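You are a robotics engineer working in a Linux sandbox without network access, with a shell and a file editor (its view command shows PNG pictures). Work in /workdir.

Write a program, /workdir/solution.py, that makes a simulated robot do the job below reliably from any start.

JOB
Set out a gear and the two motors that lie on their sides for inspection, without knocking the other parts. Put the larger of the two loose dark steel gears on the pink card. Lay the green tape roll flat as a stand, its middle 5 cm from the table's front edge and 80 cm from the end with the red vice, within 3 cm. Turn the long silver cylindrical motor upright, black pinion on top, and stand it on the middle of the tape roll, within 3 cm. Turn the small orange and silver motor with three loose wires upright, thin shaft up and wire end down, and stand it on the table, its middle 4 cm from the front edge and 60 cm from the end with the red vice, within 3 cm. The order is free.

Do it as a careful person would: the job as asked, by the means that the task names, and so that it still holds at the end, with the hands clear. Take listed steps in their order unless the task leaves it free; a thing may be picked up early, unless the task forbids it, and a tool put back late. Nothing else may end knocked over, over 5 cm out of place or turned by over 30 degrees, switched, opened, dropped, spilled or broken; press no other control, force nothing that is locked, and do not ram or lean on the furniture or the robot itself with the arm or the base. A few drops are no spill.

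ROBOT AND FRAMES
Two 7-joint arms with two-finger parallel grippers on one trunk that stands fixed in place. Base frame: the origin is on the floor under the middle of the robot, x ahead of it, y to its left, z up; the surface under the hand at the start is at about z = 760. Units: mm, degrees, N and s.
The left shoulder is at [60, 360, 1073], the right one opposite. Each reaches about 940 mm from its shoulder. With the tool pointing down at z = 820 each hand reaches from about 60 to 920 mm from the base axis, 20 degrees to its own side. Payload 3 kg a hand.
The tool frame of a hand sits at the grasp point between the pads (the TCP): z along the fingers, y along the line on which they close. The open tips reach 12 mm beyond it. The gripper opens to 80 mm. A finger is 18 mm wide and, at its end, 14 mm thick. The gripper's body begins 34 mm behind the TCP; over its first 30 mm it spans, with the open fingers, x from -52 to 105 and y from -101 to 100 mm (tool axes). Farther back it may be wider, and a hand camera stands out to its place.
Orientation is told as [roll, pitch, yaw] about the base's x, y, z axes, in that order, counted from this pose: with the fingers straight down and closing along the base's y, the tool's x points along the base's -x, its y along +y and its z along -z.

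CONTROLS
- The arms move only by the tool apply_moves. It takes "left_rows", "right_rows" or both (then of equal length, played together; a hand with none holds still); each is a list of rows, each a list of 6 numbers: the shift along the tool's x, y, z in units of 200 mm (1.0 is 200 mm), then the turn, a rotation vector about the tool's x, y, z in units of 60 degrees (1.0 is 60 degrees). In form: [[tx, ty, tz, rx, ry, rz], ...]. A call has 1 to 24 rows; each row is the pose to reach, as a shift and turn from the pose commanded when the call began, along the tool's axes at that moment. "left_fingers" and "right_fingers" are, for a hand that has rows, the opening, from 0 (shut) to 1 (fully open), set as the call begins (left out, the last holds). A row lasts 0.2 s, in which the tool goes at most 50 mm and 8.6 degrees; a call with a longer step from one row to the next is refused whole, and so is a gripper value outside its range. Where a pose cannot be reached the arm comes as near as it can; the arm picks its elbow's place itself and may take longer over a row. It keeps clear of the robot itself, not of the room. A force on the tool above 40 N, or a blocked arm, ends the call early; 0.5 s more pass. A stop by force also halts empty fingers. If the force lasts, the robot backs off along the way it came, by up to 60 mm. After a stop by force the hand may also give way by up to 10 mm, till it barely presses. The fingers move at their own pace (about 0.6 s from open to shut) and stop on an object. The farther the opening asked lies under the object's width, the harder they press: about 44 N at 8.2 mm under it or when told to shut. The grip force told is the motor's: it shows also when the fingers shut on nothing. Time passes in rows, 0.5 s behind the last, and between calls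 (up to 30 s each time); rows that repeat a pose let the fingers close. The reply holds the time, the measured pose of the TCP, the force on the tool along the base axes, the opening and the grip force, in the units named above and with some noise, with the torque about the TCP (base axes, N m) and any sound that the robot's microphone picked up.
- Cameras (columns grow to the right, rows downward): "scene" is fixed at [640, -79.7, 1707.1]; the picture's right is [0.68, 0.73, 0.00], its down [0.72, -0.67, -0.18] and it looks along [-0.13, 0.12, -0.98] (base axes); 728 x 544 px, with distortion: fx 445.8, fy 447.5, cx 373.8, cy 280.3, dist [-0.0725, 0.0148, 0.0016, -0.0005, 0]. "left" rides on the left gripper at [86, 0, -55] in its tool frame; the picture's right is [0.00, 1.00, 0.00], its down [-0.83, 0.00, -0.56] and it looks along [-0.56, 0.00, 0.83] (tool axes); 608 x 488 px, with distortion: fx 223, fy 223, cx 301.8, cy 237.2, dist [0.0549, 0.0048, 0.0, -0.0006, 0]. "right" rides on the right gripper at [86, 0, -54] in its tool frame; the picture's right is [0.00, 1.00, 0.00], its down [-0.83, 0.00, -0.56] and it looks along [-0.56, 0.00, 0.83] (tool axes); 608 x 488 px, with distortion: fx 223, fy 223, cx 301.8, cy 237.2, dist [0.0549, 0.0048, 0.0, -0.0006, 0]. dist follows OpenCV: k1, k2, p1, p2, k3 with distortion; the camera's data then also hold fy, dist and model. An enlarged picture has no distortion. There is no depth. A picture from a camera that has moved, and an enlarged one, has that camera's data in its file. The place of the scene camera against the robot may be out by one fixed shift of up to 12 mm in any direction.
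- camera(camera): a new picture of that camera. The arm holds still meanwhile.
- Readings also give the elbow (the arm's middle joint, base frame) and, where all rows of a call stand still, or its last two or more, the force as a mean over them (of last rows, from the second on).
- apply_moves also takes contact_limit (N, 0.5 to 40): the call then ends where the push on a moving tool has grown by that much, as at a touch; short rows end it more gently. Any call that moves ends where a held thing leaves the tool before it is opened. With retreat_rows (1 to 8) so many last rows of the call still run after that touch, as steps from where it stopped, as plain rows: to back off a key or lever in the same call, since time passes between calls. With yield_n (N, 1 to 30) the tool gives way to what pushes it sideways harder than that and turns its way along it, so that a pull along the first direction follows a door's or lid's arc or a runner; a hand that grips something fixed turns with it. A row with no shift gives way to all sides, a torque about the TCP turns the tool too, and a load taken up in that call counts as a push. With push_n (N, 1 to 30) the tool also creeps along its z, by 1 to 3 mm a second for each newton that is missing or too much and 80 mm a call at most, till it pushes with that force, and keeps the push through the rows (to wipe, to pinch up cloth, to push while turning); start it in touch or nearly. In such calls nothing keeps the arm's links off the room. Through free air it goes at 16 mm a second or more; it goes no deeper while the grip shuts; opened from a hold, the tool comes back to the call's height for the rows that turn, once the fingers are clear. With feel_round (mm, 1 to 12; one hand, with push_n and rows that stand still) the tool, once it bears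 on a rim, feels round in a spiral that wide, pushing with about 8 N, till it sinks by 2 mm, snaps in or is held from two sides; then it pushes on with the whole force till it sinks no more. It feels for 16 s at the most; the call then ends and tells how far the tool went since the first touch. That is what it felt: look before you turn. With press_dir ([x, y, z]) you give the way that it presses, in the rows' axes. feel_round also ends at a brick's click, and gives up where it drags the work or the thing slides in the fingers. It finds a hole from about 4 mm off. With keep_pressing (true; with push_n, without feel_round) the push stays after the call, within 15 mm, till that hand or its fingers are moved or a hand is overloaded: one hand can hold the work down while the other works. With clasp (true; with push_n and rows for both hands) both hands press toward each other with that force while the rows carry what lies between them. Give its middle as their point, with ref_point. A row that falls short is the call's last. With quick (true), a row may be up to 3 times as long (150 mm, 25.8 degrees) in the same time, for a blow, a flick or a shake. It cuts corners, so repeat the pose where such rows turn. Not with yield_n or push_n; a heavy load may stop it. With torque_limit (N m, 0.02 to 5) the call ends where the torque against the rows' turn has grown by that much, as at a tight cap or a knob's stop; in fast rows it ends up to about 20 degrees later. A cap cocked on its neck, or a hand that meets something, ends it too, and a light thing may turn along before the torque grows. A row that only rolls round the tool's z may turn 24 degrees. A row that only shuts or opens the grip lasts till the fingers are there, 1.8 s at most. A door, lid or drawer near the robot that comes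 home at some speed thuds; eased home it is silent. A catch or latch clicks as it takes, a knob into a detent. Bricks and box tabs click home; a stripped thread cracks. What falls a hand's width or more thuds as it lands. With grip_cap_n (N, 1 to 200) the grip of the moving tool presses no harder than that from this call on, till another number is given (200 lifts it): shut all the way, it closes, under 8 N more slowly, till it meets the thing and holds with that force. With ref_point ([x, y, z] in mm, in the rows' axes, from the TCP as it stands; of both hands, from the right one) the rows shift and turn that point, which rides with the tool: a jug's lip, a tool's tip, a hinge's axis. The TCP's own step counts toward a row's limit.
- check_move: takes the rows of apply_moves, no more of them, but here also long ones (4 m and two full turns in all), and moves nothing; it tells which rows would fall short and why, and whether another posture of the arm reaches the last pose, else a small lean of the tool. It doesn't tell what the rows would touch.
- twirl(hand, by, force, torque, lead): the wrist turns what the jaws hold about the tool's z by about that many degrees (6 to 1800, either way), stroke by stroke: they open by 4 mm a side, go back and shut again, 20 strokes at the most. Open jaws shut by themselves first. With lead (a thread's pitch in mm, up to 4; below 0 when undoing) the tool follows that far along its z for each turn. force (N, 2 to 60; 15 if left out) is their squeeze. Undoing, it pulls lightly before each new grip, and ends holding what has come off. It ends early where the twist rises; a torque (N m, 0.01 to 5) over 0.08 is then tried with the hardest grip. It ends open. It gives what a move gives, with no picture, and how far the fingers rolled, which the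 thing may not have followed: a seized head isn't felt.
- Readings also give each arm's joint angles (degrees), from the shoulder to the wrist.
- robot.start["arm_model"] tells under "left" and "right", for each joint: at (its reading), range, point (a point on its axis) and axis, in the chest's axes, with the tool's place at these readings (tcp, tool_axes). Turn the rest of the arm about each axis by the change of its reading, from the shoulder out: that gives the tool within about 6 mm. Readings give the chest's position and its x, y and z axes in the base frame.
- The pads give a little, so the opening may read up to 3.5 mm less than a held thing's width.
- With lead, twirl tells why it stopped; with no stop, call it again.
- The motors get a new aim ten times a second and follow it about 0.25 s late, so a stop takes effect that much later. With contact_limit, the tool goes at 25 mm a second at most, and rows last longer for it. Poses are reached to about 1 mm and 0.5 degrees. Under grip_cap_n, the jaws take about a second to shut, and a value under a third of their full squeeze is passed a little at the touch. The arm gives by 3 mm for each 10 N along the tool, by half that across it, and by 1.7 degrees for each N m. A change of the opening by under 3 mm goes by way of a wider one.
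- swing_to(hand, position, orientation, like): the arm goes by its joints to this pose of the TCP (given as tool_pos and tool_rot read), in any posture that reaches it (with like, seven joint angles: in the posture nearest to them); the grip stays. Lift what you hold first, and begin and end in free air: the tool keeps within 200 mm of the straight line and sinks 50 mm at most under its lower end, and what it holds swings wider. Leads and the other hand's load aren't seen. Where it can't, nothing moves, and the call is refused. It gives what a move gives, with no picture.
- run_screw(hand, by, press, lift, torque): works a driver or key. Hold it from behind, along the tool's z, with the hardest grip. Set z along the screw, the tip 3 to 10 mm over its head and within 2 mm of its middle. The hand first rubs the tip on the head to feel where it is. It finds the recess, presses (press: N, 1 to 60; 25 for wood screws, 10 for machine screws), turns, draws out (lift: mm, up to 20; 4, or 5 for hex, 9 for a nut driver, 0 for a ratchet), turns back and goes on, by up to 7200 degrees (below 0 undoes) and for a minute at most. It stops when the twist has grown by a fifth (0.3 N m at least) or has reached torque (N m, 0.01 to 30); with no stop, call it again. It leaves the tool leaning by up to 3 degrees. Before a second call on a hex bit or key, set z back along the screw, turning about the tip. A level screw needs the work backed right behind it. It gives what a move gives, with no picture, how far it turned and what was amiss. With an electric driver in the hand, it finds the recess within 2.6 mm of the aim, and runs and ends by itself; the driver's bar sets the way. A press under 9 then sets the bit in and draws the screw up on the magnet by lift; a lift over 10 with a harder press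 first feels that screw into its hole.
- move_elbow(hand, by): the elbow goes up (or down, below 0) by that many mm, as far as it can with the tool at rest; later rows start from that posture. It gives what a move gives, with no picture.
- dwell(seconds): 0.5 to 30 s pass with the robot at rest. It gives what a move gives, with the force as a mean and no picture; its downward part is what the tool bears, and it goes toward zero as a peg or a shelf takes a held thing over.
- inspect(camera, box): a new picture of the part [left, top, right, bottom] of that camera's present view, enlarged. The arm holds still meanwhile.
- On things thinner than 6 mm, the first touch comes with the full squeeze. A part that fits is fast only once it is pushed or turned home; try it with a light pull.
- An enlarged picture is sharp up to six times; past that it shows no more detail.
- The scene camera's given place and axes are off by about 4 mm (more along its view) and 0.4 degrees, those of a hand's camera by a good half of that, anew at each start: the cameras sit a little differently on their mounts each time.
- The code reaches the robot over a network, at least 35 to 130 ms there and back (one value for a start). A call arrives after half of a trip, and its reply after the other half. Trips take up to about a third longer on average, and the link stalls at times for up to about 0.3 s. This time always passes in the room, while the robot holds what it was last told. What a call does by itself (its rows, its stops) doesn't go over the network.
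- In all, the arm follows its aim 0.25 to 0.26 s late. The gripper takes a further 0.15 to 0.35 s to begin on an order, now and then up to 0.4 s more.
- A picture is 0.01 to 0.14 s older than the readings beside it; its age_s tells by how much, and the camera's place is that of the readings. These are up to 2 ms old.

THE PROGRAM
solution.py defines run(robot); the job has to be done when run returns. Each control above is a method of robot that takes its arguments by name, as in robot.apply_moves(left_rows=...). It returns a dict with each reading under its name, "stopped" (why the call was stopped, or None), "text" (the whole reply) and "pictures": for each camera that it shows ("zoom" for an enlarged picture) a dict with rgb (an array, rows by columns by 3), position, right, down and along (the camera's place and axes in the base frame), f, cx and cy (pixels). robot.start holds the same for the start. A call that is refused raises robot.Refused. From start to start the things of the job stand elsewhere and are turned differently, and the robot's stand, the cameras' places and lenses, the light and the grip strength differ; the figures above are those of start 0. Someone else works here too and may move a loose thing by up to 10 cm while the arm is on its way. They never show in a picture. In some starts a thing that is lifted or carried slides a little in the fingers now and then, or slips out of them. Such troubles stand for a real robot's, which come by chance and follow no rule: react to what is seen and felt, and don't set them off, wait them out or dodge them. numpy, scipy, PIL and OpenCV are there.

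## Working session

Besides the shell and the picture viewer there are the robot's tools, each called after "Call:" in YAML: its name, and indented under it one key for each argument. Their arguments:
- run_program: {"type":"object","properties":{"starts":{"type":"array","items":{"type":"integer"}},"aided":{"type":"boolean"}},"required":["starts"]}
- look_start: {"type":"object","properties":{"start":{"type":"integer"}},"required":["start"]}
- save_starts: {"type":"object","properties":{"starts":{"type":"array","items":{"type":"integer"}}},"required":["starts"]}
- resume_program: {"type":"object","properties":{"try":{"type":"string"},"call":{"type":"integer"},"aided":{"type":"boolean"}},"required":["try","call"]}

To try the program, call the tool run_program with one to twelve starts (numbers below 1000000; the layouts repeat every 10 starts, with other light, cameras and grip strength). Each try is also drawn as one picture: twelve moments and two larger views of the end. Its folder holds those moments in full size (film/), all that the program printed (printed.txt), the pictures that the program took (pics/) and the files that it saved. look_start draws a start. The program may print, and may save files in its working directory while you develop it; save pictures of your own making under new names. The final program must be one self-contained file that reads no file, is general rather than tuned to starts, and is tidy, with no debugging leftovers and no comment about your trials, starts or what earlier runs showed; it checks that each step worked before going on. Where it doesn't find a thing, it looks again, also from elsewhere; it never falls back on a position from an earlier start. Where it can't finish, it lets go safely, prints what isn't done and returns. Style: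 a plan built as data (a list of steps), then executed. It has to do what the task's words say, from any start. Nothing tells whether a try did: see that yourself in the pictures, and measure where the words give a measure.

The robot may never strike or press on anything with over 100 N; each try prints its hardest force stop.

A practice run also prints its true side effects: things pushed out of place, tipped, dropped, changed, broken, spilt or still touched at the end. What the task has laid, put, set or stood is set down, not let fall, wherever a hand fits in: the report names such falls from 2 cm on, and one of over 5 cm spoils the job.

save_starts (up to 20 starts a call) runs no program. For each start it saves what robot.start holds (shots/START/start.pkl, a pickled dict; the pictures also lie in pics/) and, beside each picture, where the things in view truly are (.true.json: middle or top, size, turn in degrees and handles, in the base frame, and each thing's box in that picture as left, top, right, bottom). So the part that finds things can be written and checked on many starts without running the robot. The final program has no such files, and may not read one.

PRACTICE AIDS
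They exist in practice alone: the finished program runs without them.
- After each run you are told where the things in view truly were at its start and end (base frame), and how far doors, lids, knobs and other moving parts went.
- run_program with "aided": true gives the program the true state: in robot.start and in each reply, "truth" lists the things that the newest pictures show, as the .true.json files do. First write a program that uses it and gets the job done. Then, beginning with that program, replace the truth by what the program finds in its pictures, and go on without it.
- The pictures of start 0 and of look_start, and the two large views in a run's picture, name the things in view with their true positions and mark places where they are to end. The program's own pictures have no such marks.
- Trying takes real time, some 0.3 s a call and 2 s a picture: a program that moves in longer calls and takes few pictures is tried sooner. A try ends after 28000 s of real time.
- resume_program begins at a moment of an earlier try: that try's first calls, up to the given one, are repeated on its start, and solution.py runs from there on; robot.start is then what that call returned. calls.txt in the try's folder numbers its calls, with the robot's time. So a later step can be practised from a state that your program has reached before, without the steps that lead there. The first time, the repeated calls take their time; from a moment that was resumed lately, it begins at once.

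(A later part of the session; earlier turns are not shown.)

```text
truly, at the end (base frame, mm): large spur gear middle [670.0, 170.0, 768.0], turned 73.0 degrees; index card middle [670.0, 170.0, 760.0], turned -90.0 degrees; insulating tape middle [450.0, -70.0, 769.0], turned 143.0 degrees; table front strip top [530.0, -150.0, 760.0], turned -90.0 degrees; brushed motor middle [451.0, -69.0, 804.0], turned 78.0 degrees; brushless motor middle [439.0, 130.0, 764.0], turned 112.0 degrees; vice jaw middle [400.0, 640.0, 830.0], slid to 0.0 (shut 0.0, open 80.0); vice screw bar middle [325.0, 640.0, 806.0], turned to 0.0 degrees (shut 0.0, open 200.0); phase wire middle [435.0, 169.0, 770.0]; phase wire middle [434.0, 168.0, 766.0]; phase wire middle [432.0, 168.0, 763.0]; tester power key middle [714.0, -650.0, 814.0], slid to -0.0 (shut 0.0, open 2.0); motor bell middle [439.0, 130.0, 782.0], turned to 0.3 degrees (shut 0.0, open 360.0)
truly, parts that move: hollow-ended pulley turns from 0 (shut) to 360 (open) degrees: 0 at the start, 0 to 0 on the way, 0 at the end; pinion turns from 0 (shut) to 360 (open) degrees: -0 at the start, -0 to -0 on the way, -0 at the end; pinion turns from 0 (shut) to 360 (open) degrees: -0 at the start, -0 to -0 on the way, -0 at the end; pinion turns from 0 (shut) to 360 (open) degrees: -0 at the start, -0 to -0 on the way, -0 at the end; vice jaw slides from 0 (shut) to 80 (open) mm: 0 at the start, 0 to 0 on the way, 0 at the end; vice screw bar turns from 0 (shut) to 200 (open) degrees: 0 at the start, 0 to 0 on the way, 0 at the end; tester power key slides from 0 (shut) to 2 (open) mm: -0 at the start, -0 to -0 on the way, -0 at the end; parts scale tare button slides from 0 (shut) to 2 (open) mm: -0 at the start, -0 to -0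 on the way, -0 at the end
782.6, 0.3, 45.1, -0.5] [39.8, 49.6, -35.9, 100.5, 29.1, 87.6, -11.3] 57.6 0.1 218.8  []
move right [529.1, -269.8, 778.5, 0.3, 45.1, -0.5] [40.0, 49.5, -35.7, 101.4, 29.2, 86.8, -11.4] 57.6 0.1 220.6  []
move right [529.1, -269.6, 778.5, 0.3, 45.1, -0.5] [40.0, 49.5, -35.7, 101.4, 29.2, 86.8, -11.4] 36.5 44.4 222.2 INHAND long [-0.3 -0.4 -1. ] tilt 90 []
move right [529.5, -269.4, 808.4, 0.3, 45.2, -0.5] [40.7, 45.9, -36.7, 102.4, 27.4, 88.9, -10.5] 36.5 43.6 223.4 INHAND long [ 0.1 -0.6 -0.8] tilt 90 []
move right [450.1, -158.5, 824.9, 0.1, -44.9, -15.5] [90.6, 37.5, -34.1, 152.9, 60.2, -28.0, 20.4] 36.5 43.8 227.6 INHAND long [-0.1 -0.6 -0.1] tilt 0 []
move right [450.7, -68.2, 822.2, 0.1, -44.9, -15.4] [123.8, 63.3, -57.0, 141.5, 73.5, 4.7, 26.1] 36.5 44.0 229.1 INHAND long [-0.9 -0.7 -0.3] tilt 0 []
move left [508.8, 170.0, 899.9, -0.1, -22.0, -104.8] [141.6, -11.3, -123.7, 140.0, 22.5, 34.9, -106.2] 80.1 0.1 233.8 INHAND long [-199.1    5.5  163.4] tilt 0 []
move right [450.4, -68.7, 804.1, 0.2, -44.9, -15.5] [120.8, 63.7, -53.4, 139.8, 75.4, 2.2, 25.3] 36.5 43.5 238.3 INHAND long [-1.1 -0.2 -0.2] tilt 0 ["stopped in row 18 (right hand): the force on the tool changed by as much as was asked; the commanded pose now lies on the row's line, as far along as the tool got"]
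move right [450.4, -68.7, 804.1, 0.2, -44.9, -15.5] [120.8, 63.7, -53.4, 139.8, 75.4, 2.2, 25.3] 59.7 0.1 239.9 INHAND long [-0.4 -0.2  0.5] tilt 0 []
move right [420.3, -61.1, 836.4, 0.2, -44.9, -15.5] [133.3, 64.4, -61.3, 145.8, 69.2, 9.6, 33.7] 59.7 0.0 241.1  []
move right [420.7, -61.2, 886.2, 0.1, -44.7, -15.5] [139.9, 63.5, -71.1, 149.1, 63.0, 15.3, 34.9] 59.7 0.0 242.0  []
move left [508.8, 170.2, 939.9, -0.1, -22.0, -104.7] [136.7, -2.8, -118.9, 138.7, 29.5, 42.8, -109.4] 80.1 0.0 243.3  []
move left [377.3, 479.3, 1040.3, -0.2, -0.1, 0.1] [113.2, 49.0, -137.0, 155.2, 33.7, 68.8, -48.9] 80.1 0.0 247.9  []
move right [396.4, -110.8, 916.4, 0.1, 5.1, 36.4] [137.7, 24.5, -98.8, 146.7, 33.5, 48.2, -24.5] 79.8 0.1 251.3  []
move right [420.4, -23.6, 914.6, -0.1, 5.3, 36.3] [117.8, 26.6, -75.5, 132.4, 34.2, 51.8, -17.9] 79.8 0.1 252.6  []
move right [484.9, -114.0, 914.8, 0.2, 5.2, 36.4] [105.6, 25.9, -75.9, 133.1, 32.6, 50.7, -29.5] 79.8 0.0 254.1  []
move right [484.7, -113.5, 939.6, 0.1, 5.1, 36.3] [110.9, 23.9, -81.8, 132.6, 29.3, 53.1, -27.3] 79.8 0.1 255.2  []
move right [379.2, -479.5, 1039.8, 0.0, 0.0, -0.2] [121.7, 43.7, -144.1, 155.7, 26.7, 64.7, -42.6] 79.8 0.0 258.6  []

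start 27: the program crashed; ended at 213 s after 234 calls; force stops 0; side effects: none; picture: runs/008_start27/film.png
truly, at the start (base frame, mm): large spur gear middle [464.0, 53.0, 768.0], turned 90.0 degrees; index card middle [670.0, 70.0, 760.0], turned -90.0 degrees; insulating tape middle [473.0, -269.0, 769.0], turned 29.0 degrees; table front strip top [530.0, -250.0, 760.0], turned -90.0 degrees; brushed motor middle [724.0, -131.0, 779.0], turned 91.0 degrees; brushless motor middle [755.0, -68.0, 775.0], turned 177.0 degrees; rubber stamp middle [720.0, 180.0, 794.0], turned -90.0 degrees; motor bell middle [756.0, -50.0, 774.0], turned to 0.1 degrees (shut 0.0, open 360.0); parts scale tare button middle [834.0, 295.0, 779.0], slid to -0.0 (shut 0.0, open 2.0); large flanged pulley middle [824.0, -69.0, 814.0], turned to 0.0 degrees (shut 0.0, open 360.0); phase wire middle [717.0, -60.0, 765.0]; phase wire middle [717.0, -65.0, 766.0]; five-way motor plug middle [712.0, -266.0, 764.0], turned -13.0 degrees; phase wire middle [717.0, -70.0, 767.0]; motor lead middle [717.0, -294.0, 766.0]; hollow-ended pulley middle [738.0, -251.0, 790.0], turned to 0.0 degrees (shut 0.0, open 360.0)
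truly, at the end (base frame, mm): large spur gear middle [670.0, 70.0, 768.0], turned 90.0 degrees; index card middle [670.0, 70.0, 760.0], turned -90.0 degrees; insulating tape middle [450.0, -170.0, 769.0], turned 29.0 degrees; table front strip top [530.0, -250.0, 760.0], turned -90.0 degrees; brushed motor middle [531.0, -370.0, 779.0], turned 90.0 degrees; brushless motor middle [539.0, -137.0, 764.0], turned 147.0 degrees; motor bell middle [540.0, -137.0, 782.0], turned to 6.3 degrees (shut 0.0, open 360.0); phase wire middle [513.0, -107.0, 770.0]; phase wire middle [513.0, -108.0, 766.0]; phase wire middle [512.0, -109.0, 763.0]; hollow-ended pulley middle [738.0, -251.0, 790.0], turned to 0.0 degrees (shut 0.0, open 360.0); five-way motor plug middle [712.0, -266.0, 764.0], turned -13.0 degrees; pinion middle [568.0, -370.0, 779.0], turned to -0.0 degrees (shut 0.0, open 360.0); ferrite-lead round stepper motor middle [740.0, -251.0, 770.0], turned -91.0 degrees; motor lead middle [717.0, -294.0, 766.0]; six-pin plug middle [768.0, -89.0, 764.0], turned -29.0 degrees
truly, parts that move: motor bell turns from 0 (shut) to 360 (open) degrees: 0.1 at the start, 0.1 to 6.3 on the way, 6.3 at the end; parts scale tare button slides from 0 (shut) to 2 (open) mm: -0 at the start, -0 to -0 on the way, -0 at the end; large flanged pulley turns from 0 (shut) to 360 (open) degrees: 0 at the start, 0 to 0 on the way, 0 at the end; hollow-ended pulley turns from 0 (shut) to 360 (open) degrees: 0 at the start, 0 to 0 on the way, 0 at the end; vice jaw slides from 0 (shut) to 80 (open) mm: 0 at the start, 0 to 0 on the way, 0 at the end; vice screw bar turns from 0 (shut) to 200 (open) degrees: 0 at the start, 0 to 0 on the way, 0 at the end; pinion turns from 0 (shut) to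 360 (open) degrees: -0 at the start, -0 to -0 on the way, -0 at the end; pinion turns from 0 (shut) to 360 (open) degrees: -0 at the start, -0 to -0 on the way, -0 at the end
                  ^^^^^^^^^^^^^^^^^^^^^^^^
<run_path>.Lost: time_s: 211.7
left_tool_pos: [549.1, -152.2, 885.2]
left_tool_rot: [0.1, 28.6, -18.7]
left_ft_force: [0.8, -0.1, -0.8]
left_moment: [0.01, -0.02, 0.0]
left_finger_gap: 50.0
left_grip_force: 0.1
left_joint angles: [40.2, 74.9, 10.3, 23.3, 2.4, 107.9, 26.7]
left_elbow: [303.2, 138.1, 1078.0]
left hand out of reach, approached as far as the arm can: row 7 (row 7: the arm is stretched; short by 4.0 mm and 2.0 degrees)
right_tool_pos: [381.0, -480.1, 1043.1]
right_tool_rot: [-0.2, 0.0, 0.0]
right_ft_force: [1.0, 0.2, 0.5]
right_moment: [-0.04, -0.02, 0.01]
right_finger_gap: 79.7
right_grip_force: 0.0
right_joint angles: [19.4, -44.4, -37.7, 155.3, -28.3, 65.3, 3.1]
right_elbow: [-90.7, -466.6, 1344.6]
left joints allow a turn about the tool's z of: [240.0, -90.0]
chest position: [0.0, 0.1, 1073.1]
chest axes: [[1.0, 0.0, 0.0], [0.0, 1.0, 0.0], [0.0, 0.0, 1.0]]

During handling of the above exception, another exception occurred:

Traceback (most recent call last):
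  File "solution.py", line 138, in run
    b.move(h,b.cmd[h]+80*UP); b.park(h); overview('lost')
    ~~~~~~^^^^^^^^^^^^^^^^^^
  File "solution.py", line 52, in move
    elif s.st['stopped'] or np.linalg.norm((m-q)[:3])>6: s.cmd[h]=m; raise Lost(s.st['text'])
                                                                     ^^^^^^^^^^^^^^^^^^^^^^^^
<run_path>.Lost: time_s: 212.6
left_tool_pos: [546.6, -149.5, 933.3]
left_tool_rot: [0.2, 28.6, -18.7]
left_ft_force: [-0.1, -1.2, 0.2]
left_moment: [0.01, -0.02, 0.03]
left_finger_gap: 50.0
left_grip_force: 0.0
left_joint angles: [39.1, 68.7, 12.1, 28.0, 1.5, 109.6, 27.6]
left_elbow: [302.4, 142.2, 1112.3]
left hand out of reach, approached as far as the arm can: row 2 (row 2: the arm is stretched; short by 10.0 mm and 0.0 degrees)
right_tool_pos: [381.0, -480.2, 1043.0]
right_tool_rot: [-0.2, 0.0, 0.0]
right_ft_force: [-0.4, -1.0, -0.3]
right_moment: [-0.01, 0.0, -0.03]
right_finger_gap: 79.7
right_grip_force: 0.1
right_joint angles: [19.4, -44.4, -37.7, 155.3, -28.3, 65.3, 3.1]
right_elbow: [-90.7, -466.6, 1344.6]
left joints allow a turn about the tool's z of: [240.0, -90.0]
chest position: [0.0, -0.0, 1073.1]
chest axes: [[1.0, 0.0, 0.0], [0.0, 1.0, 0.0001], [0.0, -0.0001, 1.0]]

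start 28: the program ran to its end; ended at 294 s after 310 calls; force stops 0; side effects: none; picture: runs/008_start28/film.png
truly, at the start (base frame, mm): large spur gear middle [562.0, 354.0, 768.0], turned -171.0 degrees; index card middle [730.0, 39.0, 760.0], turned 70.0 degrees; insulating tape middle [611.0, -278.0, 769.0], turned -154.0 degrees; table front strip top [580.0, -250.0, 760.0], turned -90.0 degrees; brushed motor middle [774.0, -131.0, 779.0], turned 91.0 degrees; brushless motor middle [805.0, -68.0, 775.0], turned 177.0 degrees; pinion middle [793.0, -329.0, 790.0], turned to -0.0 degrees (shut 0.0, open 360.0); motor lead middle [767.0, -294.0, 766.0]; five-way motor plug middle [762.0, -266.0, 764.0], turned -13.0 degrees; hollow-ended pulley middle [788.0, -251.0, 790.0], turned to 0.0 degrees (shut 0.0, open 360.0); brass-pinion round stepper motor middle [792.0, -328.0, 771.0], turned -146.0 degrees; ferrite-lead round stepper motor middle [790.0, -251.0, 770.0], turned -91.0 degrees; rubber stamp middle [770.0, 180.0, 794.0], turned -90.0 degrees; pinion middle [842.0, -341.0, 784.0], turned to -0.0 degrees (shut 0.0, open 360.0); end-stop lead middle [847.0, -337.0, 782.0]; motor lead middle [821.0, -245.0, 771.0]
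truly, at the end (base frame, mm): large spur gear middle [731.0, 40.0, 768.0], turned -168.0 degrees; index card middle [730.0, 39.0, 760.0], turned 70.0 degrees; insulating tape middle [501.0, -171.0, 769.0], turned -155.0 degrees; table front strip top [580.0, -250.0, 760.0], turned -90.0 degrees; brushed motor middle [504.0, -175.0, 804.0], turned 50.0 degrees; brushless motor middle [495.0, 33.0, 764.0], turned 112.0 degrees; vice jaw middle [450.0, 540.0, 830.0], slid to 0.0 (shut 0.0, open 80.0); vice screw bar middle [375.0, 540.0, 806.0], turned to 0.0 degrees (shut 0.0, open 200.0); pinion middle [504.0, -175.0, 841.0], turned to 0.0 degrees (shut 0.0, open 360.0)
truly, parts that move: pinion turns from 0 (shut) to 360 (open) degrees: -0 at the start, -0 to -0 on the way, -0 at the end; hollow-ended pulley turns from 0 (shut) to 360 (open) degrees: 0 at the start, 0 to 0 on the way, 0 at the end; pinion turns from 0 (shut) to 360 (open) degrees: -0 at the start, -0 to -0 on the way, -0 at the end; vice jaw slides from 0 (shut) to 80 (open) mm: 0 at the start, 0 to 0 on the way, 0 at the end; vice screw bar turns from 0 (shut) to 200 (open) degrees: 0 at the start, 0 to 0 on the way, 0 at the end; parts scale tare button slides from 0 (shut) to 2 (open) mm: -0 at the start, -0 to -0 on the way, -0 at the end; motor bell turns from 0 (shut) to 360 (open) degrees: 0.1 at the start, -0.4 to 1.1 on the way, 0.1 at the end; large flanged pulley turns from 0 (shut) to 360 (open) degrees: 0 at the start, 0 to 0 on the way, 0 at the end
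2, 44.9, -3.5] [28.1, 55.2, -35.8, 89.6, 26.2, 91.8, -14.7] 58.0 0.0 256.5  []
move right [577.1, -359.8, 779.3, 0.1, 44.9, -3.5] [28.3, 55.1, -35.7, 90.4, 26.3, 91.1, -14.7] 58.0 0.1 258.3  []
move right [577.1, -359.8, 779.4, 0.1, 44.9, -3.5] [28.3, 55.1, -35.7, 90.4, 26.3, 91.1, -14.7] 37.0 23.0 260.0 INHAND long [-0.2 -0.2  0.3] tilt 90 []
move right [576.8, -358.6, 809.4, 0.1, 44.9, -3.5] [29.1, 51.7, -36.6, 91.6, 24.7, 93.0, -14.2] 37.0 22.8 261.1 INHAND long [-0.4  0.5  1.6] tilt 90 []
move right [501.7, -264.0, 825.0, 0.2, -44.9, -15.5] [114.6, 78.3, -64.0, 146.5, 134.9, 25.4, -39.2] 37.0 23.2 265.9 INHAND long [-0.3 -0.4  3.1] tilt 2 []
move right [501.4, -172.3, 823.5, 0.3, -45.2, -15.3] [114.4, 69.5, -60.1, 138.2, 121.1, 10.9, -26.5] 37.0 22.5 267.3 INHAND long [-0.2  0.   3.7] tilt 1 []
move left [560.3, 70.8, 897.5, 0.0, -22.3, -104.8] [138.4, -46.4, -111.4, 123.1, -33.1, 39.1, -60.0] 80.1 0.0 271.9 INHAND long [-202.4    7.8  165.7] tilt 1 []
move right [501.3, -174.1, 807.4, 0.3, -45.2, -15.3] [114.0, 72.5, -58.7, 137.1, 124.2, 12.1, -27.1] 37.0 22.9 275.6 INHAND long [-0.3 -0.1  3.7] tilt 1 ["stopped in row 15 (right hand): the force on the tool changed by as much as was asked; the commanded pose now lies on the row's line, as far along as the tool got"]
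move right [501.3, -174.0, 807.4, 0.3, -45.2, -15.3] [114.0, 72.5, -58.7, 137.1, 124.2, 12.1, -27.1] 60.1 0.0 277.2 INHAND long [ 0.4 -0.2  4.4] tilt 0 []
move right [469.7, -166.2, 838.5, 0.3, -45.2, -15.3] [119.2, 63.6, -60.1, 142.7, 118.9, 6.8, -24.8] 60.1 0.0 278.2  []
move right [470.0, -165.3, 889.2, 0.3, -45.0, -15.3] [119.5, 49.7, -64.2, 146.2, 105.3, -1.4, -21.5] 60.1 0.1 279.1  []
move left [559.3, 70.8, 938.2, 0.1, -22.2, -104.7] [134.3, -44.2, -105.4, 123.0, -30.4, 43.1, -60.1] 80.1 0.0 280.2  []
move left [378.9, 480.8, 1035.8, -0.4, 0.1, 0.3] [27.0, -49.2, -45.0, 155.1, -34.6, 68.6, 8.5] 80.1 0.0 284.8  []
move right [440.2, -205.7, 915.5, 0.2, 4.9, 22.3] [123.0, 32.9, -98.0, 147.4, 42.9, 52.4, -31.6] 80.0 0.0 287.7  []
move right [484.1, -126.7, 913.4, 0.2, 5.0, 22.3] [108.6, 33.2, -80.8, 133.5, 42.2, 54.9, -23.5] 80.0 0.2 288.9  []
move right [524.7, -230.6, 915.5, 0.4, 4.9, 22.3] [96.4, 32.0, -81.4, 134.1, 40.2, 53.8, -35.3] 80.0 0.0 290.3  []
move right [524.0, -230.0, 940.5, 0.2, 4.8, 22.3] [100.9, 31.1, -86.9, 133.7, 37.5, 56.4, -33.7] 80.0 0.0 291.3  []
move right [378.7, -482.3, 1038.4, 0.2, 0.0, -0.1] [113.5, 47.8, -137.3, 155.1, 33.0, 67.7, -48.5] 80.0 0.0 294.1  []

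start 29: the program ran to its end; ended at 247 s after 256 calls; force stops 0; side effects: none; picture: runs/008_start29/film.png
truly, at the start (base frame, mm): large spur gear middle [565.0, 91.0, 768.0], turned 41.0 degrees; index card middle [670.0, 170.0, 760.0], turned -90.0 degrees; insulating tape middle [607.0, -75.0, 769.0], turned -69.0 degrees; table front strip top [530.0, -150.0, 760.0], turned -90.0 degrees; brushed motor middle [724.0, -31.0, 779.0], turned 91.0 degrees; brushless motor middle [755.0, 32.0, 775.0], turned 177.0 degrees; pinion middle [743.0, -229.0, 790.0], turned to -0.0 degrees (shut 0.0, open 360.0); motor lead middle [717.0, -194.0, 766.0]; hollow-ended pulley middle [738.0, -151.0, 790.0], turned to 0.0 degrees (shut 0.0, open 360.0); brass-pinion round stepper motor middle [742.0, -228.0, 771.0], turned -146.0 degrees; five-way motor plug middle [712.0, -166.0, 764.0], turned -13.0 degrees; rubber stamp middle [720.0, 280.0, 794.0], turned -90.0 degrees; ferrite-lead round stepper motor middle [740.0, -151.0, 770.0], turned -91.0 degrees; end-stop lead middle [797.0, -237.0, 782.0]; black-faced round stepper motor middle [791.0, -238.0, 768.0], turned -160.0 degrees; motor lead middle [771.0, -145.0, 771.0]
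truly, at the end (base frame, mm): large spur gear middle [670.0, 170.0, 768.0], turned 41.0 degrees; index card middle [670.0, 170.0, 760.0], turned -90.0 degrees; insulating tape middle [450.0, -69.0, 769.0], turned -69.0 degrees; table front strip top [530.0, -150.0, 760.0], turned -90.0 degrees; brushed motor middle [449.0, -69.0, 804.0], turned 73.0 degrees; brushless motor middle [443.0, 130.0, 764.0], turned 111.0 degrees; vice jaw middle [400.0, 640.0, 830.0], slid to 0.0 (shut 0.0, open 80.0); vice screw bar middle [325.0, 640.0, 806.0], turned to 0.0 degrees (shut 0.0, open 200.0); phase wire middle [439.0, 169.0, 770.0]; phase wire middle [438.0, 169.0, 766.0]; phase wire middle [437.0, 168.0, 763.0]; motor bell middle [443.0, 130.0, 782.0], turned to 0.9 degrees (shut 0.0, open 360.0); tester power key middle [714.0, -650.0, 814.0], slid to -0.0 (shut 0.0, open 2.0)
truly, parts that move: pinion turns from 0 (shut) to 360 (open) degrees: -0 at the start, -0 to -0 on the way, -0 at the end; hollow-ended pulley turns from 0 (shut) to 360 (open) degrees: 0 at the start, 0 to 0 on the way, 0 at the end; vice jaw slides from 0 (shut) to 80 (open) mm: 0 at the start, 0 to 0 on the way, 0 at the end; tester power key slides from 0 (shut) to 2 (open) mm: -0 at the start, -0 to -0 on the way, -0 at the end; vice screw bar turns from 0 (shut) to 200 (open) degrees: 0 at the start, 0 to 0 on the way, 0 at the end; parts scale tare button slides from 0 (shut) to 2 (open) mm: -0 at the start, -0 to -0 on the way, -0 at the end; motor bell turns from 0 (shut) to 360 (open) degrees: 0.1 at the start, 0.1 to 1.4 on the way, 0.9 at the end; large flanged pulley turns from 0 (shut) to 360 (open) degrees: 0 at the start, 0 to 0 on the way, 0 at the end
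 780.9, -0.1, 45.0, 0.0] [38.7, 49.0, -34.3, 100.7, 27.5, 86.7, -10.8] 58.2 0.1 208.4  []
move right [529.2, -270.4, 778.4, -0.1, 45.0, 0.0] [38.9, 48.8, -34.2, 101.5, 27.6, 86.1, -10.8] 58.2 0.1 210.1  []
move right [529.3, -270.4, 778.5, -0.1, 45.0, 0.0] [38.9, 48.8, -34.2, 101.5, 27.6, 86.1, -10.8] 37.1 22.9 211.7 INHAND long [-0.1  0.4 -0.9] tilt 90 []
move right [528.9, -271.5, 807.0, -0.1, 45.0, 0.0] [39.6, 45.3, -35.2, 102.7, 25.8, 88.0, -10.1] 37.1 22.8 212.7 INHAND long [-0.8 -0.5 -0.8] tilt 90 []
move right [447.3, -159.6, 823.4, 0.1, -44.9, -15.3] [89.9, 37.3, -33.2, 153.4, 59.6, -28.8, 21.1] 37.1 23.0 216.7 INHAND long [-0.1  0.4 -0.8] tilt 0 []
move right [449.8, -69.9, 821.1, 0.2, -44.8, -15.3] [123.3, 62.9, -56.5, 141.5, 74.3, 4.1, 25.1] 37.1 23.1 218.1 INHAND long [-0.8 -0.  -0.5] tilt 0 []
move left [509.7, 168.7, 899.4, -0.1, -22.1, -105.2] [139.5, -12.4, -121.6, 139.8, 20.6, 34.6, -105.1] 80.0 0.0 222.7 INHAND long [-198.4    5.3  165.2] tilt 0 []
move right [449.3, -69.1, 803.6, 0.1, -44.8, -15.3] [120.7, 63.4, -53.2, 139.9, 75.9, 1.9, 24.6] 37.1 22.8 226.9 INHAND long [-0.8 -0.  -1.3] tilt 0 ["stopped in row 18 (right hand): the force on the tool changed by as much as was asked; the commanded pose now lies on the row's line, as far along as the tool got"]
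move right [449.3, -69.0, 803.7, 0.1, -44.8, -15.3] [120.7, 63.4, -53.2, 139.9, 75.9, 1.9, 24.6] 60.0 0.1 228.6 INHAND long [-0.  -0.1 -0.5] tilt 0 []
move right [417.6, -60.7, 834.7, 0.1, -44.8, -15.4] [133.6, 64.4, -61.0, 146.0, 69.4, 9.6, 33.7] 60.0 0.0 229.6  []
move right [420.6, -62.3, 884.5, 0.1, -44.7, -15.3] [139.6, 63.1, -70.7, 149.1, 63.4, 14.8, 34.3] 60.0 0.0 230.5  []
move left [510.0, 167.9, 940.1, 0.0, -22.1, -105.1] [133.6, -3.8, -115.7, 138.3, 28.3, 42.6, -108.7] 80.0 0.0 231.7  []
move left [381.6, 478.2, 1037.7, -0.3, -0.1, -0.3] [111.8, 48.9, -135.3, 154.7, 35.0, 68.8, -49.8] 80.0 0.0 236.3  []
move right [392.8, -110.4, 914.0, 0.1, 4.8, 36.5] [138.6, 24.8, -99.0, 147.5, 34.5, 47.5, -24.9] 79.9 0.1 239.6  []
move right [415.4, -24.7, 913.6, 0.0, 4.9, 36.5] [119.1, 25.6, -76.2, 133.6, 33.7, 50.5, -17.4] 79.9 0.2 240.8  []
move right [481.4, -114.2, 914.9, 0.2, 4.8, 36.6] [106.9, 25.3, -76.8, 134.0, 32.5, 50.0, -29.5] 79.9 0.0 242.2  []
move right [482.6, -113.4, 939.3, 0.1, 4.7, 36.5] [111.9, 23.5, -82.6, 133.2, 29.3, 52.5, -27.4] 79.9 0.1 243.2  []
move right [378.5, -479.8, 1038.6, 0.1, 0.3, -0.3] [121.9, 43.4, -144.3, 155.7, 26.3, 64.6, -42.3] 79.9 0.0 246.5  []
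```

```bash
cd /workdir; ls; ls runs; cat base2.py; cat collect1.py | wc -l
```

```text
base0.py
base1.py
base2.py
collect1.py
meas.py
mont.py
pics
runs
shots
solution.py
start0
summ.py
v
002_start9
003_start9
004_start2
005_start2
006_start2
007_start2
008_start20
008_start21
008_start22
008_start23
008_start24
008_start25
008_start26
008_start27
008_start28
008_start29
import numpy as np, cv2, pickle
from scipy.spatial.transform import Rotation as Rot
R0=np.diag([-1.,1,-1]); UP=np.array([0,0,1.,0,0,0])
def axes(q): return Rot.from_euler('xyz',q[3:],degrees=True).as_matrix()@R0
def pose(p,pitch=0,yaw=0,roll=0): return np.array([*p,roll,pitch,yaw],float)
def back(q,d): return np.r_[q[:3]-d*axes(q)[:,2],q[3:]]
def proj(pic,P):
    d=np.array(P)-pic['position']; x=d@pic['right']/(d@pic['along']); y=d@pic['down']/(d@pic['along'])
    k=pic.get('dist',[0,0]); r=x*x+y*y; g=1+k[0]*r+k[1]*r*r
    return pic['f']*x*g+pic['cx'],pic['f']*y*g+pic['cy']
SH={'left':np.array([60,360,1073.]),'right':np.array([60,-360,1073.])}
def stretch(h,q):
    z=axes(q)[:,2]; f=q[:3]-210*z-SH[h]; a=f@z; return np.hypot(a,np.sqrt(f@f-a*a)-88)
NAMES=dict(gear='large spur gear',tape='insulating tape',card='index card',long='brushed motor',small='brushless motor')
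class Lost(Exception): pass
class B:
    def __init__(s,robot):
        s.r=robot; s.st=robot.start; s.n=0; s.mount={}; s.cmd={}; s.T={}; s.held=None
        if 'left_tool_pos' not in s.st: s.st=robot.dwell(seconds=0.5)
        for h in SH:
            c=robot.camera(camera=h)['pictures'][h]
            q=s.pose(h); s.cmd[h]=q; R=axes(q); s.mount[h]=dict(c,position=R.T@(c['position']-q[:3]),**{k:R.T@c[k] for k in('right','down','along')})
        o=robot.camera(camera='scene'); s.scene=o['pictures']['scene']; s.note(robot.start); s.note(o)
    def note(s,o):
        L=o.get('truth',[])
        for k,n in NAMES.items():
            for t in L:
                if t['name']==n:
                    t=dict(t)
                    for u in L:
                        if u['name']=={'long':'pinion','small':'motor bell'}.get(k) and np.linalg.norm(np.subtract(u['centre'],t['centre']))<42: t['axis']=u['axis']; t['pivot']=u['pivot']
                    if k in s.T and k!=s.held and np.linalg.norm(np.subtract(t['centre'],s.T[k]['centre']))>4: print('MOVED',k,s.T[k],t,s.st['time_s'])
                    s.T[k]=t
        for t in L:
            if t['name']=='table front strip': s.XY=(t['top'][0]-130,t['top'][1]+880)
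    def pose(s,h): return back(np.array(s.st[h+'_tool_pos']+s.st[h+'_tool_rot']),-3)
    def move(s,h,q,step=30,ang=5.5,gap=None,**k):
        q0=s.cmd[h]; q=np.array(q,float); Ra=axes(q0)
        n=int(max(2,np.ceil(np.linalg.norm((q-q0)[:3])/step),np.ceil(np.linalg.norm((q-q0)[3:])/ang)))
        if n>24:
            s.move(h,(q+q0)/2,step,ang,gap,**k)
            return s.move(h,q,step,ang,gap,**k) if not s.st['stopped'] else None
        rows=[]
        for i in range(1,n+1):
            t=i/n; t=t if 'contact_limit' in k else t*t*(3-2*t); qt=q0+(q-q0)*t
            rows.append(list(np.r_[Ra.T@(back(qt,3)-back(q0,3))[:3]/200,Rot.from_matrix(Ra.T@axes(qt)).as_rotvec(degrees=True)/60]))
        if gap is not None: k[h+'_fingers']=gap/80
        s.st=s.r.apply_moves(**{h+'_rows':rows},**k); s.log(h,q)
        m=s.pose(h)
        if s.st['stopped'] and "row's line" in s.st['stopped']:
            u=(q-q0)[:3]; s.cmd[h]=q0+(q-q0)*((m-q0)[:3]@u)/(u@u)
        elif s.st['stopped'] or np.linalg.norm((m-q)[:3])>6: s.cmd[h]=m; raise Lost(s.st['text'])
        else: s.cmd[h]=q
    def log(s,h,p):
        s.note(s.st); q=s.pose(h); ih=''
        if s.held:
            s.note(s.r.camera(camera=h)); t=s.T[s.held]; ih='INHAND %s %s tilt %s'%(s.held,np.round(axes(q).T@(t['centre']-q[:3]),1),t['tilt'])
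        print('move',h,np.round(q,1).tolist(),s.st[h+'_joint angles'],s.st[h+'_finger_gap'],s.st[h+'_grip_force'],s.st['time_s'],ih,[l[:200] for l in s.st['text'].split('\n') if not l.startswith(('left_','right_','chest','stops so','time_s','right joints','left joints'))])
    def grip(s,h,gap,n=3,**k):
        s.st=s.r.apply_moves(**{h+'_rows':[[0]*6]*n,h+'_fingers':gap/80},**k); s.log(h,[gap])
    def keep(s,o,key,h,tag):
        s.note(o); pic=dict(o['pictures'][key]); pic['rgb']=cv2.imencode('.png',pic['rgb'])[1]; s.n+=1
        pickle.dump(dict(pic=pic,cam=h,tag=tag,T=dict(s.T),XY=s.XY,hands={a:(s.pose(a),s.st[a+'_finger_gap']) for a in SH},held=s.held),open('d%03d_%s.pkl'%(s.n,tag),'wb'))
    def cam(s,h,tag): s.keep(s.r.camera(camera=h),h,h,tag)
    def zoom(s,h,P,size,tag):
        if h=='scene': pic=s.scene
        else: q=s.pose(h); R=axes(q); m=s.mount[h]; pic=dict(m,position=q[:3]+R@m['position'],**{k:R@m[k] for k in('right','down','along')})
        H,W=pic['rgb'].shape[:2]; P=np.array(P[:3],float)
        u,v=proj(pic,P); half=max(41,size*pic['f']/((P-pic['position'])@pic['along']))
        u=np.clip(u,half,W-half); v=np.clip(v,half,H-half)
        s.keep(s.r.inspect(camera=h,box=[int(u-half),int(v-half),int(u+half),int(v+half)]),'zoom',h,tag)
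    def at(s,k): return np.array(s.T[k]['centre'])
    def look(s,h,k,tag,full=True):
        P=s.at(k); d=P-SH[h]; az=np.arctan2(d[1],d[0]); f=np.array([np.cos(az),np.sin(az),0]); l=np.array([-f[1],f[0],0])
        for i,(bk,side) in enumerate(((70,0),(0,55),(0,-55))):
            for e in range(0,100,5):
                q=pose(P*[1,1,0]+[0,0,915]-f*(bk+e)+l*side,5-e*.4,np.degrees(az))
                if stretch(h,q)<695: break
            s.move(h,q,gap=80)
            if full: s.cam(h,'%s_%s_full%d'%(tag,k,i))
            s.zoom(h,s.at(k),70,'%s_%s_zoom%d'%(tag,k,i))
    def park(s,h):
        sg=1 if h=='left' else -1
        s.move(h,np.r_[s.cmd[h][:2],max(940,s.cmd[h][2]),s.cmd[h][3:]]); s.move(h,pose([380,sg*480,1040]),gap=80)
    def pick(s,h,k,q,gap):
        s.move(h,back(q,35)+60*UP,gap=gap); s.move(h,back(q,35)); P=s.at(k); s.zoom(h,q,55,'pre_'+k)
        if np.linalg.norm(P-s.at(k))>4: raise Lost('moved')
        s.move(h,back(q,5),step=4,contact_limit=3); s.move(h,q,step=1,contact_limit=2); s.held=k; s.grip(h,0); s.zoom(h,q,48,'grip_'+k)
        if s.st[h+'_finger_gap']<15: raise Lost('empty')
    def put(s,h,q,gap):
        k=s.held; s.zoom(h,s.cmd[h],48,'over_'+k)
        s.move(h,q-8*UP,step=1.2,contact_limit=2); s.grip(h,gap); s.held=None
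        s.move(h,back(s.cmd[h],45)); s.move(h,s.cmd[h]+50*UP); s.zoom(h,q,60,'after_'+k)
139
```

```bash
cd /workdir; diff base2.py collect1.py | head -300
```

```text
93a94,139
> def run(robot):
>     b=B(robot); X,Y=b.XY
>     for h,sg in(('left',1),('right',-1)): b.park(h)
>     def overview(tag):
>         b.cam('scene',tag+'_scene')
>         for y in(Y-450,Y-850): b.zoom('scene',[X+200,y,770],300,tag+'_tile')
>     overview('first')
>     for h in SH: b.cam(h,'park_'+h)
>     for h,y in(('left',Y-330),('right',Y-880)):
>         for i,(dx,dy) in enumerate(((130,0),(230,-60),(230,60))):
>             b.move(h,pose([X+dx,y+dy,1010],10)); b.cam(h,'survey_%s%d'%(h,i))
>         if h=='left':
>             for i,dy in enumerate((-130,-30)): b.move(h,pose([X+200,Y+dy,1040],10)); b.cam(h,'end%d'%i)
>         b.move(h,pose([X+60,y,950],10)); b.zoom(h,b.cmd[h],52,'fingers_'+h)
>         b.park(h)
>     def gear():
>         h='left'; b.look(h,'gear','look'); g=pose([*b.at('gear')[:2],772]); b.pick(h,'gear',g,75); c=pose([*b.at('card')[:2],772])
>         b.move(h,g+25*UP); b.move(h,c+25*UP); b.put(h,c,70); b.look(h,'gear','check',False); b.park(h)
>     def tape():
>         h='right'; b.look(h,'tape','look'); g=pose([*b.at('tape')[:2],772]); b.pick(h,'tape',g,80); c=pose([X+50,Y-800,772])
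>         b.move(h,g+15*UP); b.move(h,c+15*UP); b.put(h,c,80)
>     def az(k):
>         a=b.T[k].get('axis'); return np.degrees(np.arctan2(a[1],a[0])) if a else b.T[k]['yaw']-90
>     def long1():
>         h='right'; b.look(h,'long','look'); m=b.at('long')
>         g=next(q for q in [pose(m,-a,az('long')) for a in range(10,32,2)] if stretch(h,q)<705); b.pick(h,'long',g,55)
>         c=pose([X+130,Y-1000,779],g[4],0); b.move(h,g+15*UP); b.move(h,np.r_[X+170,m[1],794,g[3:]]); b.move(h,c+15*UP); b.put(h,c,55)
>     def small1():
>         h='right'; b.look(h,'small','look'); a=np.radians(az('small')); m=b.at('small')+20*np.array([np.cos(a),np.sin(a),0]); m[2]=778
>         g=next(q for q in [pose(m,-a,az('small')-90) for a in range(15,42)] if stretch(h,q)<716); b.pick(h,'small',g,62)
>         c=pose([X+150,Y-740,778],g[4],-25); b.move(h,g+15*UP); b.move(h,np.r_[X+200,m[1]-30,794,g[3:]]); b.move(h,c+15*UP); b.put(h,c,62); b.park(h); overview('staged')
>     def small2():
>         h='left'; b.look(h,'small','look'); a=np.radians(az('small')); m=b.at('small')+18*np.array([np.cos(a),np.sin(a),0]); m[2]=776
>         g=pose(m,45,az('small')); b.pick(h,'small',g,50); b.move(h,g+30*UP); c=pose([X+40,Y-600,783],-45,20)
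>         b.move(h,c+20*UP); b.put(h,c,55); b.look(h,'small','check',False); b.park(h)
>     def long2():
>         h='right'; b.look(h,'long','look'); g=pose(b.at('long'),45,az('long')); b.pick(h,'long',g,58); b.move(h,g+30*UP)
>         c=pose([*b.at('tape')[:2],806],-45,-15); b.move(h,c+[0,-90,18,0,0,0]); b.move(h,c+15*UP)
>         b.move('left',pose([X+110,Y-560,900],-22,-105)); b.zoom('left',c,60,'side_long'); b.put(h,c,60); b.zoom('left',c,60,'sideafter_long'); b.park('left'); b.look(h,'long','check',False); b.park(h)
>     for f in (gear,tape,long1,small1,small2,long2):
>         for i in range(3):
>             try: f(); break
>             except Lost as e:
>                 print('LOST',f.__name__,e); b.held=None; h='left' if f in(gear,small2) else 'right'
>                 b.move(h,b.cmd[h]+80*UP); b.park(h); overview('lost')
>     overview('final')
```

```bash
cd /workdir; for s in 20 21 22 23 24 25 26 27 28 29; do echo == $s; grep -E "^MOVED|^LOST" runs/008_start$s/printed.txt | cut -c1-620 | sed -e "s/'box': \[[^]]*\]//g" -e "s/'size': \[[^]]*\]//g" ; done
```

```text
== 20
LOST small2 time_s: 182.8
== 21
LOST gear time_s: 60.5
LOST small2 time_s: 203.6
== 22
LOST gear time_s: 51.3
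LOST gear time_s: 75.7
LOST tape time_s: 135.6
MOVED long {'name': 'brushed motor', 'centre': [629.0, -320.0, 779.0], , 'yaw': 90.0, 'tilt': 90, 'foot_top_z': [759.0, 798.0], 'axis': [1.0, 0.0, 0.0], 'pivot': [658.0, -320.0, 779.0]} {'name': 'brushed motor', 'centre': [648.0, -360.0, 778.0], , 'yaw': 147.0, 'tilt': 90, 'foot_top_z': [758.0, 799.0], 'axis': [0.55, 0.83, 0.0], 'pivot': [663.0, -336.0, 778.0]} 272.8
LOST long2 empty
== 23
LOST small2 time_s: 185.9
MOVED small {'name': 'brushless motor', 'centre': [497.0, 78.0, 766.0], , 'yaw': 5.0, 'tilt': 6, 'foot_top_z': [760.0, 772.0], 'axis': [-0.11, 0.0, 0.99], 'pivot': [497.0, 78.0, 764.0]} {'name': 'brushless motor', 'centre': [405.0, 78.0, 496.0], , 'yaw': 158.0, 'tilt': 153, 'foot_top_z': [483.0, 509.0], 'axis': [0.36, 0.27, -0.89], 'pivot': [404.0, 77.0, 497.0]} 187.2
== 24
MOVED long {'name': 'brushed motor', 'centre': [529.0, -319.0, 779.0], , 'yaw': 90.0, 'tilt': 90, 'foot_top_z': [760.0, 797.0], 'axis': [1.0, 0.0, 0.0], 'pivot': [558.0, -319.0, 779.0]} {'name': 'brushed motor', 'centre': [605.0, -326.0, 779.0], , 'yaw': 47.0, 'tilt': 90, 'foot_top_z': [757.0, 800.0], 'axis': [0.73, -0.68, 0.0], 'pivot': [626.0, -346.0, 779.0]} 215.1
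MOVED long {'name': 'brushed motor', 'centre': [605.0, -326.0, 779.0], , 'yaw': 47.0, 'tilt': 90, 'foot_top_z': [757.0, 800.0], 'axis': [0.73, -0.68, 0.0], 'pivot': [626.0, -346.0, 779.0]} {'name': 'brushed motor', 'centre': [619.0, -325.0, 779.0], , 'yaw': 35.0, 'tilt': 90, 'foot_top_z': [753.0, 804.0], 'axis': [0.57, -0.82, 0.0], 'pivot': [635.0, -348.0, 779.0]} 215.1
LOST long2 moved
== 25
== 26
== 27
LOST gear time_s: 52.1
LOST small2 time_s: 194.8
LOST small2 time_s: 211.7
== 28
LOST gear time_s: 53.7
LOST long2 time_s: 241.1
== 29
```

```bash
cd /workdir; grep -n "INHAND small" runs/008_start23/printed.txt | cut -c1-500; echo; grep -n "INHAND small" runs/008_start27/printed.txt | cut -c1-500
```

```text
75:move right [805.3, 3.9, 778.1, 0.0, -14.9, -2.1] [27.3, 71.8, -0.4, 49.7, -9.6, 45.8, 35.2] 47.9 20.7 144.8 INHAND small [  0.4 -19.9   3.1] tilt 92 []
76:move right [805.6, 4.4, 791.9, 0.1, -14.9, -2.1] [27.3, 70.1, -0.3, 50.8, -9.5, 46.5, 35.1] 47.9 21.1 145.9 INHAND small [  0.6 -19.4   2.8] tilt 92 []
77:move right [648.1, -26.7, 796.2, 0.1, -14.9, -2.1] [34.1, 40.5, -4.6, 106.6, -14.2, 21.0, 45.8] 48.1 21.3 147.8 INHAND small [  1.5 -19.3   8.1] tilt 91 []
78:move right [599.1, -58.4, 793.4, -0.1, -14.9, -24.9] [44.9, 35.4, -14.6, 117.1, -12.0, 21.0, 69.4] 48.1 20.9 149.4 INHAND small [  0.8 -19.8   8.5] tilt 91 []
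79:move right [599.3, -56.9, 782.9, -0.2, -14.9, -24.9] [44.9, 37.0, -14.5, 116.4, -11.9, 20.2, 69.6] 48.1 20.4 152.4 INHAND small [  0.7 -20.3   8.1] tilt 91 ["stopped in row 11 (right hand): the force on the tool changed by as much as was asked; the commanded pose now lies on the row's line, as far along as the tool got"]
80:move right [599.3, -56.9, 782.9, -0.2, -14.8, -24.9] [44.9, 37.0, -14.5, 116.4, -11.9, 20.2, 69.6] 61.8 0.2 153.9 INHAND small [ -0.2 -19.9   8.3] tilt 92 []
92:move left [599.6, -57.8, 776.2, -0.1, 45.0, 65.0] [15.0, 51.3, 17.4, 92.8, 46.0, 46.5, 55.7] 27.4 20.7 180.3 INHAND small [12.7  0.6 14.4] tilt 92 []
93:move left [600.0, -58.3, 804.9, 0.0, 44.9, 65.0] [14.8, 47.9, 17.4, 94.4, 45.8, 47.9, 57.4] 27.4 21.1 181.4 INHAND small [12.4 -0.2 15. ] tilt 92 []
94:move left [490.6, 77.3, 810.1, -1.0, -45.1, 20.6] [108.1, 53.1, -63.5, 143.2, -22.8, -3.3, 104.7] 3.2 21.3 185.9 INHAND small [26.8 -1.  35.6] tilt 6 []

108:move right [754.6, -46.9, 776.4, -0.1, -14.8, -2.1] [22.8, 55.3, 2.5, 81.4, -16.8, 31.1, 39.6] 47.7 42.2 157.7 INHAND small [ -0.8 -20.    1.7] tilt 92 []
109:move right [754.6, -46.1, 791.3, -0.1, -14.7, -2.1] [22.7, 53.6, 2.7, 82.0, -16.6, 32.2, 39.3] 47.7 41.9 158.7 INHAND small [ -0.8 -19.8   1.6] tilt 92 []
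110:move right [599.1, -79.5, 792.4, -0.1, -14.8, -2.1] [29.1, 33.1, -2.7, 121.3, -24.6, 13.9, 52.4] 47.7 42.0 160.5 INHAND small [ -0.  -19.5   2.5] tilt 91 []
111:move right [549.3, -110.0, 793.3, 0.2, -15.0, -24.7] [41.7, 27.9, -14.3, 131.3, -23.5, 13.7, 76.6] 47.7 42.1 162.1 INHAND small [  0.9 -19.8   3.1] tilt 91 []
112:move right [548.4, -110.7, 778.5, 0.1, -15.0, -24.7] [42.0, 30.1, -14.8, 130.8, -23.7, 12.0, 77.3] 47.7 42.0 165.5 INHAND small [  0.6 -20.1   2.4] tilt 91 ["stopped in row 14 (right hand): the force on the tool changed by as much as was asked; the commanded pose now lies on the row's line, as far along as the tool got"]
113:move right [548.2, -109.8, 778.7, 0.1, -15.0, -24.7] [42.1, 30.2, -14.7, 130.7, -23.6, 12.0, 77.3] 61.7 0.0 167.1 INHAND small [  0.8 -20.    3.6] tilt 92 []
125:move left [546.8, -112.6, 776.0, 0.3, 45.2, 63.3] [24.2, 49.3, 14.1, 95.6, 53.3, 44.6, 54.2] 26.8 42.0 192.7 INHAND small [11.5  0.  13. ] tilt 92 []
126:move left [546.7, -112.4, 805.2, 0.4, 45.2, 63.4] [24.0, 45.6, 14.1, 97.4, 52.8, 45.9, 56.1] 0.0 9.2 193.8 INHAND small [-11.3  -4.4  47.1] tilt 0 []
127:move left [545.6, -111.6, 805.9, 0.1, 44.6, 63.1] [24.3, 45.2, 13.9, 97.9, 52.5, 45.3, 56.2] 0.0 32.0 194.8 INHAND small [-11.1  -5.7  47.8] tilt 0 ['stopped in row 3 (left hand): the held thing left the tool; the commanded pose is now the measured one']
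```

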